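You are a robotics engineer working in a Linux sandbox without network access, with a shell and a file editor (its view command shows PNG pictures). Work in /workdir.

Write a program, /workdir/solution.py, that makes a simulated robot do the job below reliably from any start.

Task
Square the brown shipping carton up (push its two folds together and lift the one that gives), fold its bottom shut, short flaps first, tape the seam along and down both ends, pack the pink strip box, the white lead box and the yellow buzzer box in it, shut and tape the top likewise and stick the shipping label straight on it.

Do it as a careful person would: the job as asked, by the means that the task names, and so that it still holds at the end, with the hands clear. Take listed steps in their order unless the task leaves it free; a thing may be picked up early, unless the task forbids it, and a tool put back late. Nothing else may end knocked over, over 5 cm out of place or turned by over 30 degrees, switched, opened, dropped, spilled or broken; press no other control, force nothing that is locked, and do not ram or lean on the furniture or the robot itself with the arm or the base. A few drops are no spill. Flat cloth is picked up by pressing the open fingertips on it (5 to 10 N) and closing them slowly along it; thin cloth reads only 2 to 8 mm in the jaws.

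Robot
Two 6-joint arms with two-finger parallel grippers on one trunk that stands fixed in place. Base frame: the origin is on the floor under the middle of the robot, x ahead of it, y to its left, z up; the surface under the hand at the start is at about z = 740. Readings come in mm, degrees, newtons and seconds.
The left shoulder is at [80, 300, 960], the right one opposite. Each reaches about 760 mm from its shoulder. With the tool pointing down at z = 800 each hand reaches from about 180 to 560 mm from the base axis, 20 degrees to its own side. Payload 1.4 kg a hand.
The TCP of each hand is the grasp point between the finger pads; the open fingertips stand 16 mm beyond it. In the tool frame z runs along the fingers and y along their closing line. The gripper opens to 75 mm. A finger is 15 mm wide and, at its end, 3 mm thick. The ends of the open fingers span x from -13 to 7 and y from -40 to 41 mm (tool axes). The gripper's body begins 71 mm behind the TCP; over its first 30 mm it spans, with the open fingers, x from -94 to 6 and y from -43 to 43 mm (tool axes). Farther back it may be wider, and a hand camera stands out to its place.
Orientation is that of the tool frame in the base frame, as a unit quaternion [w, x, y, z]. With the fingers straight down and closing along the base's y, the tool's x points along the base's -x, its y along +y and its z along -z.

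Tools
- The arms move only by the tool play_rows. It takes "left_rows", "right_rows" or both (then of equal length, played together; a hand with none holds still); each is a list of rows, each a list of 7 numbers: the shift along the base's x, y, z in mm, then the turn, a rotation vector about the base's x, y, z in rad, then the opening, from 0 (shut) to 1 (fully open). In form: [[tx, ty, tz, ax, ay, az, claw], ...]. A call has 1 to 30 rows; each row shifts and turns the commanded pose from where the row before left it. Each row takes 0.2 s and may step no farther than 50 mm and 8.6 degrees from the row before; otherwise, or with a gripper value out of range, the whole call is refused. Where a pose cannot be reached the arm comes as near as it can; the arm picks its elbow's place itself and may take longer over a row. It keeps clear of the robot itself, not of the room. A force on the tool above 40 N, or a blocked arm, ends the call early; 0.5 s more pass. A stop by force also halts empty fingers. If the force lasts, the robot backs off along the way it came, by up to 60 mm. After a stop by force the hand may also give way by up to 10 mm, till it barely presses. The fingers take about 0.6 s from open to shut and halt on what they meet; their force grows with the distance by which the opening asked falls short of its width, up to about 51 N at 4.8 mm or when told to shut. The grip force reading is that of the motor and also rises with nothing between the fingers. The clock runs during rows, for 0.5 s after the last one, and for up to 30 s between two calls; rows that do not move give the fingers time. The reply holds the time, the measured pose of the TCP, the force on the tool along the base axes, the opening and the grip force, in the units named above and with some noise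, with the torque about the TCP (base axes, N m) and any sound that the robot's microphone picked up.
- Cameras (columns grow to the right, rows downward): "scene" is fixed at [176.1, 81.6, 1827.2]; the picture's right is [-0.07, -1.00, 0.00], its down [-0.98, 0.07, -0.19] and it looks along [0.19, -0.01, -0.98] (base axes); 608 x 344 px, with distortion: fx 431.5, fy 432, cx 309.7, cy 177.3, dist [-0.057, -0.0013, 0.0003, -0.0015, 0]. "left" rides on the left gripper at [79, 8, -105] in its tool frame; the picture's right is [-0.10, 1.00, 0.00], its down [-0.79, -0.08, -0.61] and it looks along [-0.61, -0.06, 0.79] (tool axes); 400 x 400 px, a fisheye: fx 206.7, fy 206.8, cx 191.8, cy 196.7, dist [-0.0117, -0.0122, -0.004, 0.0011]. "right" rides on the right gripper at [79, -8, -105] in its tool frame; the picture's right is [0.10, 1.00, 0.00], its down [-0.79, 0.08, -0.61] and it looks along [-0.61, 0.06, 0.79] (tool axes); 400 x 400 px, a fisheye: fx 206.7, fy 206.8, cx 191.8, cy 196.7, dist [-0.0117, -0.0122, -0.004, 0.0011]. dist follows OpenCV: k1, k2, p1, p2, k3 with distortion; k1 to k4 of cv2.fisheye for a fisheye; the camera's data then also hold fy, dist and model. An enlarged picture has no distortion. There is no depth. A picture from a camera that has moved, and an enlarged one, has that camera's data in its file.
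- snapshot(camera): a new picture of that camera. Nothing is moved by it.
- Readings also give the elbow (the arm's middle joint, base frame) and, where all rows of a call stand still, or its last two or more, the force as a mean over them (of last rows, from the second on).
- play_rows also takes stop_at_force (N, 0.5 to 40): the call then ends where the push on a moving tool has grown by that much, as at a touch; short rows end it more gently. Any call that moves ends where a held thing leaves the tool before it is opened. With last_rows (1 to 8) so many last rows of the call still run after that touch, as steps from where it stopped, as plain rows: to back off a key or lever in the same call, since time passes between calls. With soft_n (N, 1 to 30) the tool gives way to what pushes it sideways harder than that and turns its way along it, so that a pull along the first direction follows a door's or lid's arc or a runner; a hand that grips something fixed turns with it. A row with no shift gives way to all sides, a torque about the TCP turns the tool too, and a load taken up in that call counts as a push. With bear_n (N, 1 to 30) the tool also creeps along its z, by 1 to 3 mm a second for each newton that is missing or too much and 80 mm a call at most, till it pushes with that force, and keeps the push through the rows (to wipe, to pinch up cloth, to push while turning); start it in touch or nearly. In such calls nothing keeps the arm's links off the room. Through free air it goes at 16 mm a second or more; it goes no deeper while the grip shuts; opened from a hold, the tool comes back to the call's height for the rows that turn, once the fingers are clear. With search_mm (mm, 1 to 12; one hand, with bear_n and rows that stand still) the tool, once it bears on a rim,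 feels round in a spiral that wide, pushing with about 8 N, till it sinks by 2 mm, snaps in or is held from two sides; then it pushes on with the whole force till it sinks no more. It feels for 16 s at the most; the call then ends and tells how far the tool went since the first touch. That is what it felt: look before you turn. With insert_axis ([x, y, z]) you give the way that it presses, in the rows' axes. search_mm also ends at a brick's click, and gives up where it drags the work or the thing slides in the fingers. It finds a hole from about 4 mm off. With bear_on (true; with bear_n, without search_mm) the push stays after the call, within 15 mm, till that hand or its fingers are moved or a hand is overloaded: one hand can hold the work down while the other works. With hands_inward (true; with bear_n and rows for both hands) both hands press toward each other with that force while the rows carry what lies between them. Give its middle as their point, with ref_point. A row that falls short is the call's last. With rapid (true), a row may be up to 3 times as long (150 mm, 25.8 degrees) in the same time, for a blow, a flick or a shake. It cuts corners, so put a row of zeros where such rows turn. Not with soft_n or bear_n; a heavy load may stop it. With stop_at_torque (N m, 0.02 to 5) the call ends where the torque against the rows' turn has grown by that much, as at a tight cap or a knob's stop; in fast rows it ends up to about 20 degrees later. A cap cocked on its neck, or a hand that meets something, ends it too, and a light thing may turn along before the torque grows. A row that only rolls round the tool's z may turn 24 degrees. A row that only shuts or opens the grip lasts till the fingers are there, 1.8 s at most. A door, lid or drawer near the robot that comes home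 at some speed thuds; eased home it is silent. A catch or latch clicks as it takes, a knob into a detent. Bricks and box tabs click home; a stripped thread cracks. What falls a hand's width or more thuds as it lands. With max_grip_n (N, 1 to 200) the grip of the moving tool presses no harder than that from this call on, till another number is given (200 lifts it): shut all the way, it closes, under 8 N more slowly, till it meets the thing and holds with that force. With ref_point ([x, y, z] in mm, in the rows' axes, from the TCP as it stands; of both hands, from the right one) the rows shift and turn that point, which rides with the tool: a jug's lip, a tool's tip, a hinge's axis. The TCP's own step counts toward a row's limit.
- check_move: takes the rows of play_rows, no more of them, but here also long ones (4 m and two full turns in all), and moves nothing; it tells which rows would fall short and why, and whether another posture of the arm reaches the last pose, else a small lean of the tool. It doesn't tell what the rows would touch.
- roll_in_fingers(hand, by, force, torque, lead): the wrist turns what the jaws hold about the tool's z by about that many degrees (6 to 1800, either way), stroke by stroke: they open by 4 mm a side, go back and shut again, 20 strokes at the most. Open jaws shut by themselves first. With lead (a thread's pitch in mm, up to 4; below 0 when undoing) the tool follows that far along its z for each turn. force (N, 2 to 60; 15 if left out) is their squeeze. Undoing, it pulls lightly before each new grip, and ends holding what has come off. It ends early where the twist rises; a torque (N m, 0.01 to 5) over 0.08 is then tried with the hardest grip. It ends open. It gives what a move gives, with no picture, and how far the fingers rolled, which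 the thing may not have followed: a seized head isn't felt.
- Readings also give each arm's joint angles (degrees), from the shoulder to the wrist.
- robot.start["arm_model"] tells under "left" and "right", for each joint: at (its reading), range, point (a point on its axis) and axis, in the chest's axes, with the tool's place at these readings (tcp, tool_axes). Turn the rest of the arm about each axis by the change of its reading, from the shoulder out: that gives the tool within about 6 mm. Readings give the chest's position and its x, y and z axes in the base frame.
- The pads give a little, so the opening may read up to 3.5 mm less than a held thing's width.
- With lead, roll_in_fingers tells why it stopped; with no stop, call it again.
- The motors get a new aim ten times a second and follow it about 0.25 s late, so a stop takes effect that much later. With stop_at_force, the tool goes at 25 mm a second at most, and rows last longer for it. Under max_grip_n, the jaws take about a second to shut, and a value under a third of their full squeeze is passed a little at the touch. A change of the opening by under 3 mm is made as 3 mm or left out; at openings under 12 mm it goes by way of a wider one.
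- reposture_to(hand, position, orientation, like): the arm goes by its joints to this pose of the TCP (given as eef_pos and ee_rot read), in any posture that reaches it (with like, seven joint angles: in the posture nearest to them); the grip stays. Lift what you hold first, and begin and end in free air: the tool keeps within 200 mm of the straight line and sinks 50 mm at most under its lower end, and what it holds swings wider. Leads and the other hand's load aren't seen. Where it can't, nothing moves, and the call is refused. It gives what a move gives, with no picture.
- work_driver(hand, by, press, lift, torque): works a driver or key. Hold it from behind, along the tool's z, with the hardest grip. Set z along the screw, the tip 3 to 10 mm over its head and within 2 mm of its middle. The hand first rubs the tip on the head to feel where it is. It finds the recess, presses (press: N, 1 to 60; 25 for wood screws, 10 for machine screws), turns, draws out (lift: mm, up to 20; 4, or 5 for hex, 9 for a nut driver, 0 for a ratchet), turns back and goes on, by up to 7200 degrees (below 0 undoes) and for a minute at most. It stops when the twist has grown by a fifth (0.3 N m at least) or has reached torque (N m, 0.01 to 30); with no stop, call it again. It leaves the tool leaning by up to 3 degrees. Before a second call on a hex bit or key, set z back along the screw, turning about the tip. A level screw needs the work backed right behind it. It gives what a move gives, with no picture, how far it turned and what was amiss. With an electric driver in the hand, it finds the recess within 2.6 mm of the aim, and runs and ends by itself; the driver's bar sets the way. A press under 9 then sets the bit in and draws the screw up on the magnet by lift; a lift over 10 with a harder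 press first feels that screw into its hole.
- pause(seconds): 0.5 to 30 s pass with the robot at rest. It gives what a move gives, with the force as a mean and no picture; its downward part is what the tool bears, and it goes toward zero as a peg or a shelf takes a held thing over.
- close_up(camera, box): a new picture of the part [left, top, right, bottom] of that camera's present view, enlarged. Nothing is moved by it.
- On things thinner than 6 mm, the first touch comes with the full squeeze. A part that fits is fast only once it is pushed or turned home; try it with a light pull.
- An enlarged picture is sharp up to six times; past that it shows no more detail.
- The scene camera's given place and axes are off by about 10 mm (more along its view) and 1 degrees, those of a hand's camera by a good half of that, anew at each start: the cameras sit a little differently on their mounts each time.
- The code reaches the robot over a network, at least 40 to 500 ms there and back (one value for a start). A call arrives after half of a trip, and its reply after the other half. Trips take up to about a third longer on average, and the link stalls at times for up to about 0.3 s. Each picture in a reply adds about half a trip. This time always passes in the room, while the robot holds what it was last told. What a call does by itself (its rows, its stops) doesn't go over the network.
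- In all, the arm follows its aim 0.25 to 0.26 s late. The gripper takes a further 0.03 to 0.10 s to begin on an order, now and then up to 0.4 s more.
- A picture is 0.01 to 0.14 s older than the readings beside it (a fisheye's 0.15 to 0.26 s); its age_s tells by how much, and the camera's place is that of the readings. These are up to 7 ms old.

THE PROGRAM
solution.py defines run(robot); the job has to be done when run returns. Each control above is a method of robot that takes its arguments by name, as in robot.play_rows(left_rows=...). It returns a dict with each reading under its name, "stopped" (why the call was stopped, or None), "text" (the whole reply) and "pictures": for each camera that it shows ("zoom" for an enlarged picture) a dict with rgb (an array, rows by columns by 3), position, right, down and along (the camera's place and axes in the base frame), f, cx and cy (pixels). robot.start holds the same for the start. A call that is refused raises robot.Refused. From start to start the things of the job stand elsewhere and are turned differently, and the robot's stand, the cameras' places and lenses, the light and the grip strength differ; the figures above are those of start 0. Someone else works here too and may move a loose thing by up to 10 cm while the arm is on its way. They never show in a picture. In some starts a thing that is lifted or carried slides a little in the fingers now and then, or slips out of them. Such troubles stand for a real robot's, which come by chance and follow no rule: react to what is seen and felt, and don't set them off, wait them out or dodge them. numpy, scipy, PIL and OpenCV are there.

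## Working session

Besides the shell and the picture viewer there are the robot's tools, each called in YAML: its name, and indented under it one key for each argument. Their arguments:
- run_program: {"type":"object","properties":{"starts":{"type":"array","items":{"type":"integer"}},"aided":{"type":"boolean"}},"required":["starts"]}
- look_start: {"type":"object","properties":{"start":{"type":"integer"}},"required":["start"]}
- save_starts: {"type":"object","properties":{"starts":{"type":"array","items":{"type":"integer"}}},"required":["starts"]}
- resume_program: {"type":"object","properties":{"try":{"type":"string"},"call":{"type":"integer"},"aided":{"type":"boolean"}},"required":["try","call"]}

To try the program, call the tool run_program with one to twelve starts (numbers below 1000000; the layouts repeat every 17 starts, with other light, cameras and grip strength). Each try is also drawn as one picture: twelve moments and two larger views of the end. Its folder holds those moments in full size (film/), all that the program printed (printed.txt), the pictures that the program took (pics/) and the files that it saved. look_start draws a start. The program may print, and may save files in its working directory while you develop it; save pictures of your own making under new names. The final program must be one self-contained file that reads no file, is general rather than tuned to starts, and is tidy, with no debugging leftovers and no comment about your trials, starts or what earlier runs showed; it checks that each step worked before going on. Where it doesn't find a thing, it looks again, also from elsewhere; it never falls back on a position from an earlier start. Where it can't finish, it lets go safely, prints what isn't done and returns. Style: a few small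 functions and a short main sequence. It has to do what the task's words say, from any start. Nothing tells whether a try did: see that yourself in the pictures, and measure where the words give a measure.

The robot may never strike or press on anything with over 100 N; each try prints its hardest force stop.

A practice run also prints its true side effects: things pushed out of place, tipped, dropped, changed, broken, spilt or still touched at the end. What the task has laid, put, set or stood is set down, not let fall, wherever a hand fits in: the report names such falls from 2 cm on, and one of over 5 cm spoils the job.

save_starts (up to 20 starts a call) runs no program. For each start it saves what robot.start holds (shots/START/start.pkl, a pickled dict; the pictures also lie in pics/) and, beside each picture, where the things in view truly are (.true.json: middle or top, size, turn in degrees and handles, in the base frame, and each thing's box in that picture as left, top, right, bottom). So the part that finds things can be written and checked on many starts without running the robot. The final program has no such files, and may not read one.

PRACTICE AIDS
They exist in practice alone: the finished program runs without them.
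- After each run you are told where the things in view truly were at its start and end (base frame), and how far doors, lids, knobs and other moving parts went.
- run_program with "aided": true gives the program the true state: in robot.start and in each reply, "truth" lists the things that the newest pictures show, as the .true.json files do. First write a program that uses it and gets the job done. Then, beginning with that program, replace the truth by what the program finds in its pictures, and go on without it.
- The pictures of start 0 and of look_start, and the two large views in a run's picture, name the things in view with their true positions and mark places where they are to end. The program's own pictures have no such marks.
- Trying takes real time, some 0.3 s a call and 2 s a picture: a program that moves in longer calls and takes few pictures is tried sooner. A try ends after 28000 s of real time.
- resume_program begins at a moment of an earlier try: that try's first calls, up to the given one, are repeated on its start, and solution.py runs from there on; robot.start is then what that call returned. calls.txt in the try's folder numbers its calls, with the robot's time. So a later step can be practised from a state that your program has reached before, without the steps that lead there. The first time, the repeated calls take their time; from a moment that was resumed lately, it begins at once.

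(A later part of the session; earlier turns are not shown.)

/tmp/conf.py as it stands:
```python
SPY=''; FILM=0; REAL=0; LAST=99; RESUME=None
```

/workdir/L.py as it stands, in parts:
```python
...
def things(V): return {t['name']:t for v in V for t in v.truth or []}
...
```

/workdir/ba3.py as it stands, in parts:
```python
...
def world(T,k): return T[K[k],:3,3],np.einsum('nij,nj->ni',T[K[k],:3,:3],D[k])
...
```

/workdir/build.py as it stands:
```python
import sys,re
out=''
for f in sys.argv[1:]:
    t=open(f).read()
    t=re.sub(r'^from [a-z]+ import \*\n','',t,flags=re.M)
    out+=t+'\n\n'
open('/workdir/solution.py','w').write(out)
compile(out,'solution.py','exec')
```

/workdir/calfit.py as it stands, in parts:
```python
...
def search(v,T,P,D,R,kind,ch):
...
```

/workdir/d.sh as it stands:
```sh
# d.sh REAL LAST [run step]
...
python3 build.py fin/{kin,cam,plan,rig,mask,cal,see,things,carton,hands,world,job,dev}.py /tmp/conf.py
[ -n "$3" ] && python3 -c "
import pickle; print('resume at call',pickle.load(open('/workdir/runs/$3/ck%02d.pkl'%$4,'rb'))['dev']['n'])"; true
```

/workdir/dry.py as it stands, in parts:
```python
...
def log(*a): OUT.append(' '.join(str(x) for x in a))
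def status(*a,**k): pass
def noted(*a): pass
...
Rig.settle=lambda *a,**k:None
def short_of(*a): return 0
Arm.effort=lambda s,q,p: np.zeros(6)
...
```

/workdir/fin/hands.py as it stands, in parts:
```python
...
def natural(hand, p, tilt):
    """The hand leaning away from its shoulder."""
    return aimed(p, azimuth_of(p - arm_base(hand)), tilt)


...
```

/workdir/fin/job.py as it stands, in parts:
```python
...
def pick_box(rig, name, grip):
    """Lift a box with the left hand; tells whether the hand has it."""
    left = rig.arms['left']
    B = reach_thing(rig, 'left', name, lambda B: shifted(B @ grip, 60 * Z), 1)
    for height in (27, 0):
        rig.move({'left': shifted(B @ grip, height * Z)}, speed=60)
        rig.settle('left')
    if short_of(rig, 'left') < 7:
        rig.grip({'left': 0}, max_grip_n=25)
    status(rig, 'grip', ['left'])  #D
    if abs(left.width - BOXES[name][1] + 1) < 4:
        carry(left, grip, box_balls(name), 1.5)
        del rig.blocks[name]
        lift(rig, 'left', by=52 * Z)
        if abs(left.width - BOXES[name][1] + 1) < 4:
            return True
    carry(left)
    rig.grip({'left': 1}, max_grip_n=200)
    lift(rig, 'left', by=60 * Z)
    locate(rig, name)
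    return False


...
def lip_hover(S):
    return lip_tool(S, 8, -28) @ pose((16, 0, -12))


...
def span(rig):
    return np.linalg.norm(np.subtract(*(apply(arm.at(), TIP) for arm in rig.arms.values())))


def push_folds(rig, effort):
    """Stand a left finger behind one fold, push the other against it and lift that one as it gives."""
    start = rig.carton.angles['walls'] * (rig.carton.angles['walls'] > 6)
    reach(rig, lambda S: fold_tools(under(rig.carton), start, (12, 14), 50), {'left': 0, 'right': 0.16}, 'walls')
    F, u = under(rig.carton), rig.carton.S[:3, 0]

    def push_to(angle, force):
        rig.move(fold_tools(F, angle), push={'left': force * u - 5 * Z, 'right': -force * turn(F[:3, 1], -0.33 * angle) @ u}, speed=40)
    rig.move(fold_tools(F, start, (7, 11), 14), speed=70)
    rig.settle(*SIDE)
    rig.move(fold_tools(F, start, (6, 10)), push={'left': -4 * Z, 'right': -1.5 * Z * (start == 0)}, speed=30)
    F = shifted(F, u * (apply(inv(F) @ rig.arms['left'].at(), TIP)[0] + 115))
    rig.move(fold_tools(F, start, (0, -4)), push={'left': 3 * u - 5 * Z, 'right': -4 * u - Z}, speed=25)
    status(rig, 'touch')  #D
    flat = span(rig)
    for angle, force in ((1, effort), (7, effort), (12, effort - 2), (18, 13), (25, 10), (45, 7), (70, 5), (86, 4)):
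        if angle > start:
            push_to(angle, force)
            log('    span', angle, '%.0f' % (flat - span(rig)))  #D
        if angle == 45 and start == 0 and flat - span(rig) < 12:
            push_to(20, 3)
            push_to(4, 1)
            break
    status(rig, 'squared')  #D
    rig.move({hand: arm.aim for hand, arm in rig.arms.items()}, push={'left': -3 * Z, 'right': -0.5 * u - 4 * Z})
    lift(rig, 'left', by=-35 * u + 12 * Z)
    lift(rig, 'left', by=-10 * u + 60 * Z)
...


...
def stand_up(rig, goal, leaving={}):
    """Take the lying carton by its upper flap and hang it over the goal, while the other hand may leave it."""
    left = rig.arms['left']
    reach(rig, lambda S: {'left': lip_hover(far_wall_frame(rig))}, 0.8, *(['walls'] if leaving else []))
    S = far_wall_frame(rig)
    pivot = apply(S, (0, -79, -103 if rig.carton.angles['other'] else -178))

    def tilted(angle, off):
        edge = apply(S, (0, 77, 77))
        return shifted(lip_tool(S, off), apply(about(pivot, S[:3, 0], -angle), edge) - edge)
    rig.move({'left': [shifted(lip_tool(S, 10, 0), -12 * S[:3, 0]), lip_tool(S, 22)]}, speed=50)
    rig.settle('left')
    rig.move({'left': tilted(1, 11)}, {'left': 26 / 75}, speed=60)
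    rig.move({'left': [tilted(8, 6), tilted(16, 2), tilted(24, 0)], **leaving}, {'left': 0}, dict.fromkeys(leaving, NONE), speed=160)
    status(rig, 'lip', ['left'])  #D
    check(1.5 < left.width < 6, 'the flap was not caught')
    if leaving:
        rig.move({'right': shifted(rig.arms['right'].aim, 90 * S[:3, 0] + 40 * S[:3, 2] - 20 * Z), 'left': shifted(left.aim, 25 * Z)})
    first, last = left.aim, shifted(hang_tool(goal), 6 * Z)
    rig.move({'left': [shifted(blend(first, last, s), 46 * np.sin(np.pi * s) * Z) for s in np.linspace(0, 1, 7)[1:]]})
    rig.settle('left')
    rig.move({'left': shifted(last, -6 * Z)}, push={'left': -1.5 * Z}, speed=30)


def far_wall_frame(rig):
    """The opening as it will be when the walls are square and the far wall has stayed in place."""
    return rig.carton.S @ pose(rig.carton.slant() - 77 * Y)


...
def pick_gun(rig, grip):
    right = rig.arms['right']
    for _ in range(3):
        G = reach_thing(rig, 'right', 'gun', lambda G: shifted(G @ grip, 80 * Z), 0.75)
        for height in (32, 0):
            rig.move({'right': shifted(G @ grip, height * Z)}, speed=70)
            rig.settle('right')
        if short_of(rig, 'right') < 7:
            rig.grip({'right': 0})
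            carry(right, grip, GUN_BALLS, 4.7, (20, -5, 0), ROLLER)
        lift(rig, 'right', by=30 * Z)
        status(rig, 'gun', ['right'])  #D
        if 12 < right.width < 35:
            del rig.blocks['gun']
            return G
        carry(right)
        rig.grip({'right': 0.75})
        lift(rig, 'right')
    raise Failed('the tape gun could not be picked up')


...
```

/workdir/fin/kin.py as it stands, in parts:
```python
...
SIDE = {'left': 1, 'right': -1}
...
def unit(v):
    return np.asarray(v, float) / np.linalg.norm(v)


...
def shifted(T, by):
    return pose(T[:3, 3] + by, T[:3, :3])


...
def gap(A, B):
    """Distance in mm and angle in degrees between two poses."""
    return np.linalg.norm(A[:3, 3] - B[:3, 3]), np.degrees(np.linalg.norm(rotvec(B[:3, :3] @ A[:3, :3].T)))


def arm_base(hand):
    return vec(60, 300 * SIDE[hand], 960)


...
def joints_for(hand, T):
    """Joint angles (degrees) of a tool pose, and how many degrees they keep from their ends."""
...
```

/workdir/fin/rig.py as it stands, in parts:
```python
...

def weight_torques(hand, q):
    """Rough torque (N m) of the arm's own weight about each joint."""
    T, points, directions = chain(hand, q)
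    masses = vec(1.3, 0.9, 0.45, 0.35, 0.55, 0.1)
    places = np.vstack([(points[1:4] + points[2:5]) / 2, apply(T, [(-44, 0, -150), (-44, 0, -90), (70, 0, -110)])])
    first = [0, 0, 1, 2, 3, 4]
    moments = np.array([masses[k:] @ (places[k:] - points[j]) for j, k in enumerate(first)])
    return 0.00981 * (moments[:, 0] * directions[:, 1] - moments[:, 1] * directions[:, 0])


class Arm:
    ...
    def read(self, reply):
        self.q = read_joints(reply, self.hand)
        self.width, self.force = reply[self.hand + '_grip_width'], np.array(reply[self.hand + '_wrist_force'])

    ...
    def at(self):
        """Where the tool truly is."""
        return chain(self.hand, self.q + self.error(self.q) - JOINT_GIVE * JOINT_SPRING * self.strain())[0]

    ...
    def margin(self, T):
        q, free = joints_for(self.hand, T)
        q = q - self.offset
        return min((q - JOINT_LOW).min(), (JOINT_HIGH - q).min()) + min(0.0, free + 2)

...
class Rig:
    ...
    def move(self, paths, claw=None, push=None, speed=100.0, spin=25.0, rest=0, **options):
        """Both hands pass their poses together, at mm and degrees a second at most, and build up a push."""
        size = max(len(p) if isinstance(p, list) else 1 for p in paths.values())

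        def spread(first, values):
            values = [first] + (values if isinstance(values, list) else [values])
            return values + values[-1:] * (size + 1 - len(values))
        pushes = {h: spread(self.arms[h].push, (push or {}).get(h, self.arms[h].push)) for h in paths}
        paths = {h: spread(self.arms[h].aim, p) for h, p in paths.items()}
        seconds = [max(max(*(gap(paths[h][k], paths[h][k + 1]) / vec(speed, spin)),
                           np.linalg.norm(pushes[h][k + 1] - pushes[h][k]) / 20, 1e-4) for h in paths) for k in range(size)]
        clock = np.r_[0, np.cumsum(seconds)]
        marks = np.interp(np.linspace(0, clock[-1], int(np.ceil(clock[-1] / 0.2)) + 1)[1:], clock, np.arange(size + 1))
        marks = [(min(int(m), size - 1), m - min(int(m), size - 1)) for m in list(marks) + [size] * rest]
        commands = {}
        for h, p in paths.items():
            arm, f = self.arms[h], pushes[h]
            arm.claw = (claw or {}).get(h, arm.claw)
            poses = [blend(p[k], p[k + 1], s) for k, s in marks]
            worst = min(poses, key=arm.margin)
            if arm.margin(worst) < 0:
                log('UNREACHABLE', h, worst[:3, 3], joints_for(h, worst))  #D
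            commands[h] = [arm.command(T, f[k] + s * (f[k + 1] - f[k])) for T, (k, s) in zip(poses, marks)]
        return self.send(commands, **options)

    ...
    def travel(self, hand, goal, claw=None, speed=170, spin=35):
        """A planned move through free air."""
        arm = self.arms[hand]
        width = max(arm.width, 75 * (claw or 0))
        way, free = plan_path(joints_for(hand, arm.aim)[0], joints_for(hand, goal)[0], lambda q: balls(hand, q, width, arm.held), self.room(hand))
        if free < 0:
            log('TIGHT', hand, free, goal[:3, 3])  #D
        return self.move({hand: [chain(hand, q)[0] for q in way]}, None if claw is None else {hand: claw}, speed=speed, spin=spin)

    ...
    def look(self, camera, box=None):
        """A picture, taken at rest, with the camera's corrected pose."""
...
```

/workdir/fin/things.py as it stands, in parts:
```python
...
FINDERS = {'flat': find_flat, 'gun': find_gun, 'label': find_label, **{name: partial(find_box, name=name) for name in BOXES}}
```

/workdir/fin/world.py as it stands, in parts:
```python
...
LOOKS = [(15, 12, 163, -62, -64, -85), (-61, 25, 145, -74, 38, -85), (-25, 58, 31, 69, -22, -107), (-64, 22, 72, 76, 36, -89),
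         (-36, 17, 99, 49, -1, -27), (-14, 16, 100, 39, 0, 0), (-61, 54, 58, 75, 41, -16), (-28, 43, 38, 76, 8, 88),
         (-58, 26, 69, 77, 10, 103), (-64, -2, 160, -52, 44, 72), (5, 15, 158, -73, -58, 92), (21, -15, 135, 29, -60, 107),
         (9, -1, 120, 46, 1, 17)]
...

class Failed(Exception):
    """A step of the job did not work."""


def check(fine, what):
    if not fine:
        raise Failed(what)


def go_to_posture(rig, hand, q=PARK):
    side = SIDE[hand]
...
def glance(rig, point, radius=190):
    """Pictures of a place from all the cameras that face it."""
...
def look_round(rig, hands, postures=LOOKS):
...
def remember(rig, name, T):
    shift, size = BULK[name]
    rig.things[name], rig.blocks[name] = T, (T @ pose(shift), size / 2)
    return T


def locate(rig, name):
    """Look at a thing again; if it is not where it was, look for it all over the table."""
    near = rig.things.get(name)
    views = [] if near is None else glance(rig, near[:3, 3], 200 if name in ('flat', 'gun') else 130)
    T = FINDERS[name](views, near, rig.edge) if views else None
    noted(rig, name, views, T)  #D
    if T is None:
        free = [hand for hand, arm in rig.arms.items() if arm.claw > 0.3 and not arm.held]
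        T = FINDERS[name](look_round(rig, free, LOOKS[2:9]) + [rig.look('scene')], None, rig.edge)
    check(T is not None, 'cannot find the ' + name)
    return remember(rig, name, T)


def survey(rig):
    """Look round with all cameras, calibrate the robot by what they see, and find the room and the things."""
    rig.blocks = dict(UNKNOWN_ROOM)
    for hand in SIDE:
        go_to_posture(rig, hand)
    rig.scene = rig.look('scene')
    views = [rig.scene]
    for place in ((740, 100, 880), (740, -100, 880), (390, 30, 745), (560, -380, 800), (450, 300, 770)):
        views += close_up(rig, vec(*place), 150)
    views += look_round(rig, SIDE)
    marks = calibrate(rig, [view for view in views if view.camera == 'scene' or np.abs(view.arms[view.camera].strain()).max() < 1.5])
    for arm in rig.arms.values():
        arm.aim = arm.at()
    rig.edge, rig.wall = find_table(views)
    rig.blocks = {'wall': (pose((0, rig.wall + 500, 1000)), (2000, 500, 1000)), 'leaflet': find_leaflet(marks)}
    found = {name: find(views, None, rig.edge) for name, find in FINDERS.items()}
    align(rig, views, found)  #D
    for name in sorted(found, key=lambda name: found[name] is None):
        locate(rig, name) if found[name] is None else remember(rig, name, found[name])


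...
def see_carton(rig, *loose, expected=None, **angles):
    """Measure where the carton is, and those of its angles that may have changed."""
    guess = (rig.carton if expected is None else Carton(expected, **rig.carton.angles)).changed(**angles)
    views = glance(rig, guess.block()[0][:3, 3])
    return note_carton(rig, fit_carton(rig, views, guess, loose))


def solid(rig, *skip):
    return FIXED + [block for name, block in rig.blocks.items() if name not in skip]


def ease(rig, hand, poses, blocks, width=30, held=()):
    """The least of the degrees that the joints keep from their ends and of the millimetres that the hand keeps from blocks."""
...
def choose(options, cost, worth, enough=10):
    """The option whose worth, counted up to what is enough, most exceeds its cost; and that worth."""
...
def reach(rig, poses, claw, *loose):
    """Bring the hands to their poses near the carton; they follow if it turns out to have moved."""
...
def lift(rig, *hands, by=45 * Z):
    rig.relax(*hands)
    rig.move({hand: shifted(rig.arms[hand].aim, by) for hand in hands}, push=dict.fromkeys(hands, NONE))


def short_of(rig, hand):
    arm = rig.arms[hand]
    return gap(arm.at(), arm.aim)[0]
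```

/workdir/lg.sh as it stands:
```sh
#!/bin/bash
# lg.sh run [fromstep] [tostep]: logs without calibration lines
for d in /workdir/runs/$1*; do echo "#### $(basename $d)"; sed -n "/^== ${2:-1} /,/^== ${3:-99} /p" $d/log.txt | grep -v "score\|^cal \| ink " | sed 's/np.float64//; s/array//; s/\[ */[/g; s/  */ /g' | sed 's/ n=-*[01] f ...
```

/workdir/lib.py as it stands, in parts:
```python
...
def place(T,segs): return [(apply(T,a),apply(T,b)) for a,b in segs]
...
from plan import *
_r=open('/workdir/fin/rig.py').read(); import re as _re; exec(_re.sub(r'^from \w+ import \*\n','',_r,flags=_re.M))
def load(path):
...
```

```bash
cd /workdir; python3 - <<'EOF'
s=open('fin/world.py').read()
a=s.index('def locate'); b=s.index('def survey')
s=s[:a]+'''def free_hands(rig):
    return [hand for hand, arm in rig.arms.items() if not arm.held and not arm.push.any() and (arm.claw > 0 or arm.width < 1)]


def look_down(rig, hand, point):
    """Bring a hand's camera over a place."""
    def over(way):
        return natural(hand, point + way[0] * Z - way[1] * unit((point - arm_base(hand)) * (1, 1, 0)), way[2])
    ways = itertools.product((150, 200, 250), (-40, 0, 50, 100), (0, 15, 30, 45))
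    way, value = choose(ways, lambda w: 0.02 * w[0] + 0.03 * abs(w[1] + 40) + 0.05 * w[2], lambda w: ease(rig, hand, [over(w)], solid(rig), 75))
    if value > 0:
        rig.travel(hand, over(way), 1)


def searches(rig, near, radius):
    """Pictures for finding a thing, ever more thoroughly, each with the pose round which to search."""
    if near is not None:
        yield glance(rig, near[:3, 3], radius), near
        for hand in sorted(free_hands(rig), key=lambda hand: -SIDE[hand] * near[1, 3])[:1]:
            look_down(rig, hand, near[:3, 3])
            yield glance(rig, near[:3, 3], radius + 110), near
    views = look_round(rig, free_hands(rig), LOOKS[2:9]) + [rig.look('scene')]
    yield views, near
    yield views, None


def locate(rig, name):
    """Look at a thing again; if it is not where it was, look for it from elsewhere."""
    for views, near in searches(rig, rig.things.get(name), 200 if name in ('flat', 'gun') else 130):
        T = FINDERS[name](views, near, rig.edge)
        noted(rig, name, views, T)  #D
        if T is not None:
            return remember(rig, name, T)
    raise Failed('cannot find the ' + name)


'''+s[b:]
s=s.replace('''def short_of(rig, hand):
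    arm = rig.arms[hand]
    return gap(arm.at(), arm.aim)[0]''','''def arrived(rig, hand):
    """Whether a hand that went down got to its aim, rather than onto something."""
    arm = rig.arms[hand]
    off = arm.at()[:3, 3] - arm.aim[:3, 3]
    return off[2] < 6 and np.hypot(*off[:2]) < 8''')
s=s.replace('''class Failed(Exception):
    """A step of the job did not work."""


def check(fine, what):
    if not fine:
        raise Failed(what)


''','')
open('fin/world.py','w').write(s)
s=open('fin/rig.py').read()
s=s.replace('''def weight_torques''','''class Failed(Exception):
    """A step of the job did not work."""


def check(fine, what):
    if not fine:
        raise Failed(what)


def weight_torques''',1)
s=s.replace('''            worst = min(poses, key=arm.margin)
            if arm.margin(worst) < 0:
                log('UNREACHABLE', h, worst[:3, 3], joints_for(h, worst))  #D
''','''            worst = min(poses, key=arm.margin)
            log('UNREACHABLE', h, worst[:3, 3], joints_for(h, worst)) if arm.margin(worst) < 0 else 0  #D
            check(arm.margin(worst) > min(0, arm.margin(arm.aim)) - 9, 'the %s hand cannot reach its place' % h)
''')
s=s.replace('''        if free < 0:
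            log('TIGHT', hand, free, goal[:3, 3])  #D
''','''        log('TIGHT', hand, free, goal[:3, 3]) if free < 0 else 0  #D
''')
open('fin/rig.py','w').write(s)
s=open('fin/job.py').read()
s=s.replace("short_of(rig, 'left') < 7","arrived(rig, 'left')").replace("short_of(rig, 'right') < 7","arrived(rig, 'right')")
s=s.replace("""    rig.move({hand: arm.aim for hand, arm in rig.arms.items()}, push={'left': -3 * Z, 'right': -0.5 * u - 4 * Z})
    lift(rig, 'left', by=-35 * u + 12 * Z)
    lift(rig, 'left', by=-10 * u + 60 * Z)
    see_carton(rig, 'walls', walls=86 if angle > 45 else 2)
""","""    rig.move({'left': rig.arms['left'].aim, 'right': shifted(rig.arms['right'].aim, -3 * Z)}, push={'left': -2 * Z, 'right': -0.5 * u - 5 * Z})
    rig.move({'left': shifted(rig.arms['left'].aim, -45 * u)}, push={'left': -Z}, speed=50)
    status(rig, 'left off')  #D
    lift(rig, 'left', by=-15 * u + 70 * Z)
    see_carton(rig, 'walls', walls=86 if angle > 45 else 2)
""")
s=s.replace("reach(rig, lambda S: {'left': lip_hover(far_wall_frame(rig))}, 0.8, *(['walls'] if leaving else []))\n","reach(rig, lambda S: {'left': lip_hover(far_wall_frame(rig))}, 0.8, *(['walls'] if leaving else []))\n    check(rig.carton.angles['walls'] > 60, 'the carton has fallen flat again')\n")
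open('fin/job.py','w').write(s)
s=open('dry.py').read()
s=s.replace("def short_of(*a): return 0","def arrived(*a): return True\ndef span(rig): rig.robot.sp=getattr(rig.robot,'sp',400)-20; return rig.robot.sp")
open('dry.py','w').write(s)
EOF
python3 dry.py 0 | tail -1; bash d.sh 0 99 104_start1 3
```

```text
end t 713 calls 354
resume at call 152
```

resume_program:
  try: "104_start1"
  call: 152
  aided: true

```text
start 1: the program ran to its end; ended at 258 s after 60 calls; force stops 0; side effects: ship carton back bottom is still touched; ship carton right bottom is still touched; picture: runs/105_start1/film.png
truly, at the start (base frame, mm): pink strip box middle [407.0, 228.0, 758.0], turned -69.0 degrees; brown shipping carton inside top [370.0, 24.0, 818.0], turned -85.0 degrees; white lead box middle [398.0, 392.0, 759.0], turned -108.0 degrees; yellow buzzer box middle [522.0, 283.0, 757.0], turned -89.0 degrees; shipping label middle [536.0, -283.0, 815.0], turned -85.0 degrees; brown shipping carton back bottom flap middle [338.0, -129.0, 751.0], turned to 0.0 degrees (shut 90.0, open 0.0); brown shipping carton left bottom flap middle [327.0, 56.0, 748.0], turned to 0.0 degrees (shut 90.0, open 0.0); brown shipping carton left wall middle [412.0, 63.0, 748.0], turned to 2.0 degrees (shut 90.0, open 0.0); brown shipping carton front bottom flap middle [326.0, 21.0, 742.0], turned to 0.0 degrees (shut 90.0, open 0.0); brown shipping carton back wall middle [426.0, -122.0, 751.0], turned to 178.0 degrees (shut 90.0, open 0.0); brown shipping carton left top flap middle [496.0, 69.0, 748.0], turned to 0.0 degrees (shut 90.0, open 0.0); brown shipping carton front top flap middle [503.0, 35.0, 742.0], turned to 0.0 degrees (shut 90.0, open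 0.0); brown shipping carton back top flap middle [515.0, -115.0, 751.0], turned to 0.0 degrees (shut 90.0, open 0.0); label feeder middle [562.0, -281.0, 777.0], turned -85.0 degrees
truly, at the end (base frame, mm): brown shipping carton middle [452.0, 117.0, 869.0], turned -87.0 degrees; pink strip box middle [351.0, 491.0, 758.0], turned 0.0 degrees; brown shipping carton inside top [524.0, 120.0, 921.0], turned -87.0 degrees; white lead box middle [398.0, 392.0, 759.0], turned -108.0 degrees; yellow buzzer box middle [512.0, 403.0, 757.0], turned 1.0 degrees; shipping label middle [536.0, -283.0, 815.0], turned -85.0 degrees; brown shipping carton back bottom flap middle [465.0, -34.0, 957.0], turned to -4.2 degrees (shut 90.0, open 0.0); brown shipping carton right bottom flap middle [459.0, -69.0, 951.0], turned to 4.5 degrees (shut 90.0, open 0.0); brown shipping carton right wall middle [464.0, -68.0, 867.0], turned to 3.2 degrees (shut 90.0, open 0.0); brown shipping carton back wall middle [470.0, -32.0, 868.0], turned to 176.8 degrees (shut 90.0, open 0.0); brown shipping carton front bottom flap middle [444.0, 115.0, 958.0], turned to 0.2 degrees (shut 90.0, open 0.0); brown shipping carton left bottom flap middle [451.0, 151.0, 955.0], turned to -0.0 degrees (shut 90.0, open 0.0); brown shipping carton right top flap middle [472.0, -66.0, 782.0], turned to 0.0 degrees (shut 90.0, open 0.0); brown shipping carton left wall middle [458.0, 153.0, 871.0], turned to 3.2 degrees (shut 90.0, open 0.0); brown shipping carton back top flap middle [478.0, -30.0, 779.0], turned to 0.0 degrees (shut 90.0, open 0.0); brown shipping carton front top flap middle [460.0, 119.0, 781.0], turned to 1.1 degrees (shut 90.0, open 0.0)
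truly, parts that move: brown shipping carton back bottom flap turns from 90 (shut) to 0 (open) degrees: 0 at the start, -5.8 to 0 on the way, -4.2 at the end; brown shipping carton left bottom flap turns from 90 (shut) to 0 (open) degrees: 0 at the start, 0 to 0 on the way, -0 at the end; brown shipping carton left wall turns from 90 (shut) to 0 (open) degrees: 2 at the start, 2 to 88.4 on the way, 3.2 at the end; brown shipping carton front bottom flap turns from 90 (shut) to 0 (open) degrees: 0 at the start, 0 to 0.2 on the way, 0.2 at the end; brown shipping carton back wall turns from 90 (shut) to 0 (open) degrees: 178 at the start, 91.6 to 178 on the way, 176.8 at the end; brown shipping carton left top flap turns from 90 (shut) to 0 (open) degrees: 0 at the start, 0 to 0 on the way, 0 at the end; brown shipping carton front top flap turns from 90 (shut) to 0 (open) degrees: 0 at the start, 0 to 7.4 on the way, 1.1 at the end; brown shipping carton back top flap turns from 90 (shut) to 0 (open) degrees: 0 at the start, 0 to 0 on the way, 0 at the end
```

```bash
cd /workdir; W=150 ./lg.sh 105 3 | grep -v span
```

```text
#### 105_start1
== 3 square_up call 152 t187
 #7 t194 slr [351.3 -37.2 746.2] yaw 5.2 tip 0 w=2 | guess off [-5.5 2.1] -2
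 touch t200 l at [355.6 176.4 752.1] err [0.9 1.2 -3. ] 1.3deg F [-0.3 0.7 5.6] w 0.0
 touch t200 r at [384.2 -218. 756.7] err [-3.5 2. 1. ] 0.8deg F [1.3 -4.4 1.3] w 11.8
 squared t212 l at [355.3 175.4 752.2] err [0.7 0.2 -2.8] 1.1deg F [-0.8 1.4 5. ] w 0.0
 squared t212 r at [370. -74.1 904.8] err [-5. 5.3 -2.5] 1.9deg F [-0.4 -2.8 -0.5] w 11.8
 left off t215 l at [351.8 220. 753.2] err [1.2 -0. -1.9] 0.6deg F [-2.7 -1.8 1.4] w 0.0
 left off t215 r at [372.6 -79.8 898.5] err [-2.4 -0.4 -5.8] 1.5deg F [1.3 -0.6 5.5] w 12.3
 #8 t217 slr [345.5 50.9 818.6] yaw 2.5 tip 0 w=87 | guess off [-0.6 -17.4] 3
== 4 stand_bottom_up call 181 t217
site (0, 0, 0) worth 10
 #9 t230 slr [345.5 50.7 818.5] yaw 2.5 tip 0 w=87 | guess off [0.2 -2.2] -0
 lip t236 l at [370.3 68.7 969. ] err [-2.4 0.7 -6.7] 1.3deg F [-3.9 0.8 -2.2] w 2.5
 #10 t246 slr [439.3 28.4 918.1] yaw 0.8 tip 7 w=18 n=0 f=-6 l=0 r=0 legs [0. 4. 0. 0.] | guess off [-27.5 -11. ] -1
 handover t258 l at [467.8 -19.1 980.8] err [5.8 0.9 7.8] 1.6deg F [4. -2.9 2.2] w 2.5
 handover t258 r at [468.6 -111.2 964.6] err [-4.5 2.3 -4.8] 1.5deg F [4.2 1.3 0.7] w 8.7
FAILED the carton was not handed over call 212
```

```bash
cd /workdir && ls && wc -l fin/*.py && cat d.sh lg.sh
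```

```text
L.py
b.sh
ba.pkl
ba1.py
ba2.py
ba3.py
build.py
c1.py
c2.py
c3.py
cal3.py
cal4.py
calfit.py
calfit2.py
cand.pkl
ck.py
d.sh
dall.sh
des.py
des2.py
dry.py
fin
k1.py
k2.py
k3.py
k4.py
lay.py
layouts.pkl
layouts.py
lg.sh
lib.py
lk.py
m.sh
m1.py
m2.py
m3.py
mont.py
off.py
p_-.pkl
p_g.pkl
p_gB.pkl
p_gL.pkl
p_gb.pkl
p_gf.pkl
p_gs.pkl
pics
q1.py
q2.py
q3.py
runs
shots
show.sh
solution.py
src
start0
t1.py
t10.py
t11.py
t12.py
t13.py
t14.py
t15.py
t16.py
t17.py
t18.py
t19.py
t2.py
t3.py
t4.py
t5.py
t6.py
t7.py
t8.py
t9.py
   108 fin/cal.py
    46 fin/cam.py
    47 fin/carton.py
   117 fin/dev.py
   118 fin/hands.py
   651 fin/job.py
   133 fin/kin.py
    49 fin/mask.py
    64 fin/plan.py
   237 fin/rig.py
   126 fin/see.py
    90 fin/things.py
   201 fin/world.py
    22 fin/x1.py
  2009 total
# d.sh REAL LAST [run step]
cd /workdir; echo "SPY='$SPY'; FILM=${FILM:-0}; REAL=$1; LAST=$2; RESUME=$([ -n "$3" ] && echo "('$3',$4)" || echo None)" > /tmp/conf.py
python3 build.py fin/{kin,cam,plan,rig,mask,cal,see,things,carton,hands,world,job,dev}.py /tmp/conf.py
[ -n "$3" ] && python3 -c "
import pickle; print('resume at call',pickle.load(open('/workdir/runs/$3/ck%02d.pkl'%$4,'rb'))['dev']['n'])"; true
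#!/bin/bash
# lg.sh run [fromstep] [tostep]: logs without calibration lines
for d in /workdir/runs/$1*; do echo "#### $(basename $d)"; sed -n "/^== ${2:-1} /,/^== ${3:-99} /p" $d/log.txt | grep -v "score\|^cal \| ink " | sed 's/np.float64//; s/array//; s/\[ */[/g; s/  */ /g' | sed 's/ n=-*[01] f=-*[01] l=-*[01] r=-*[01]//; s/ legs \[[-01. ]*\]//' | cut -c1-${W:-170}; done
```

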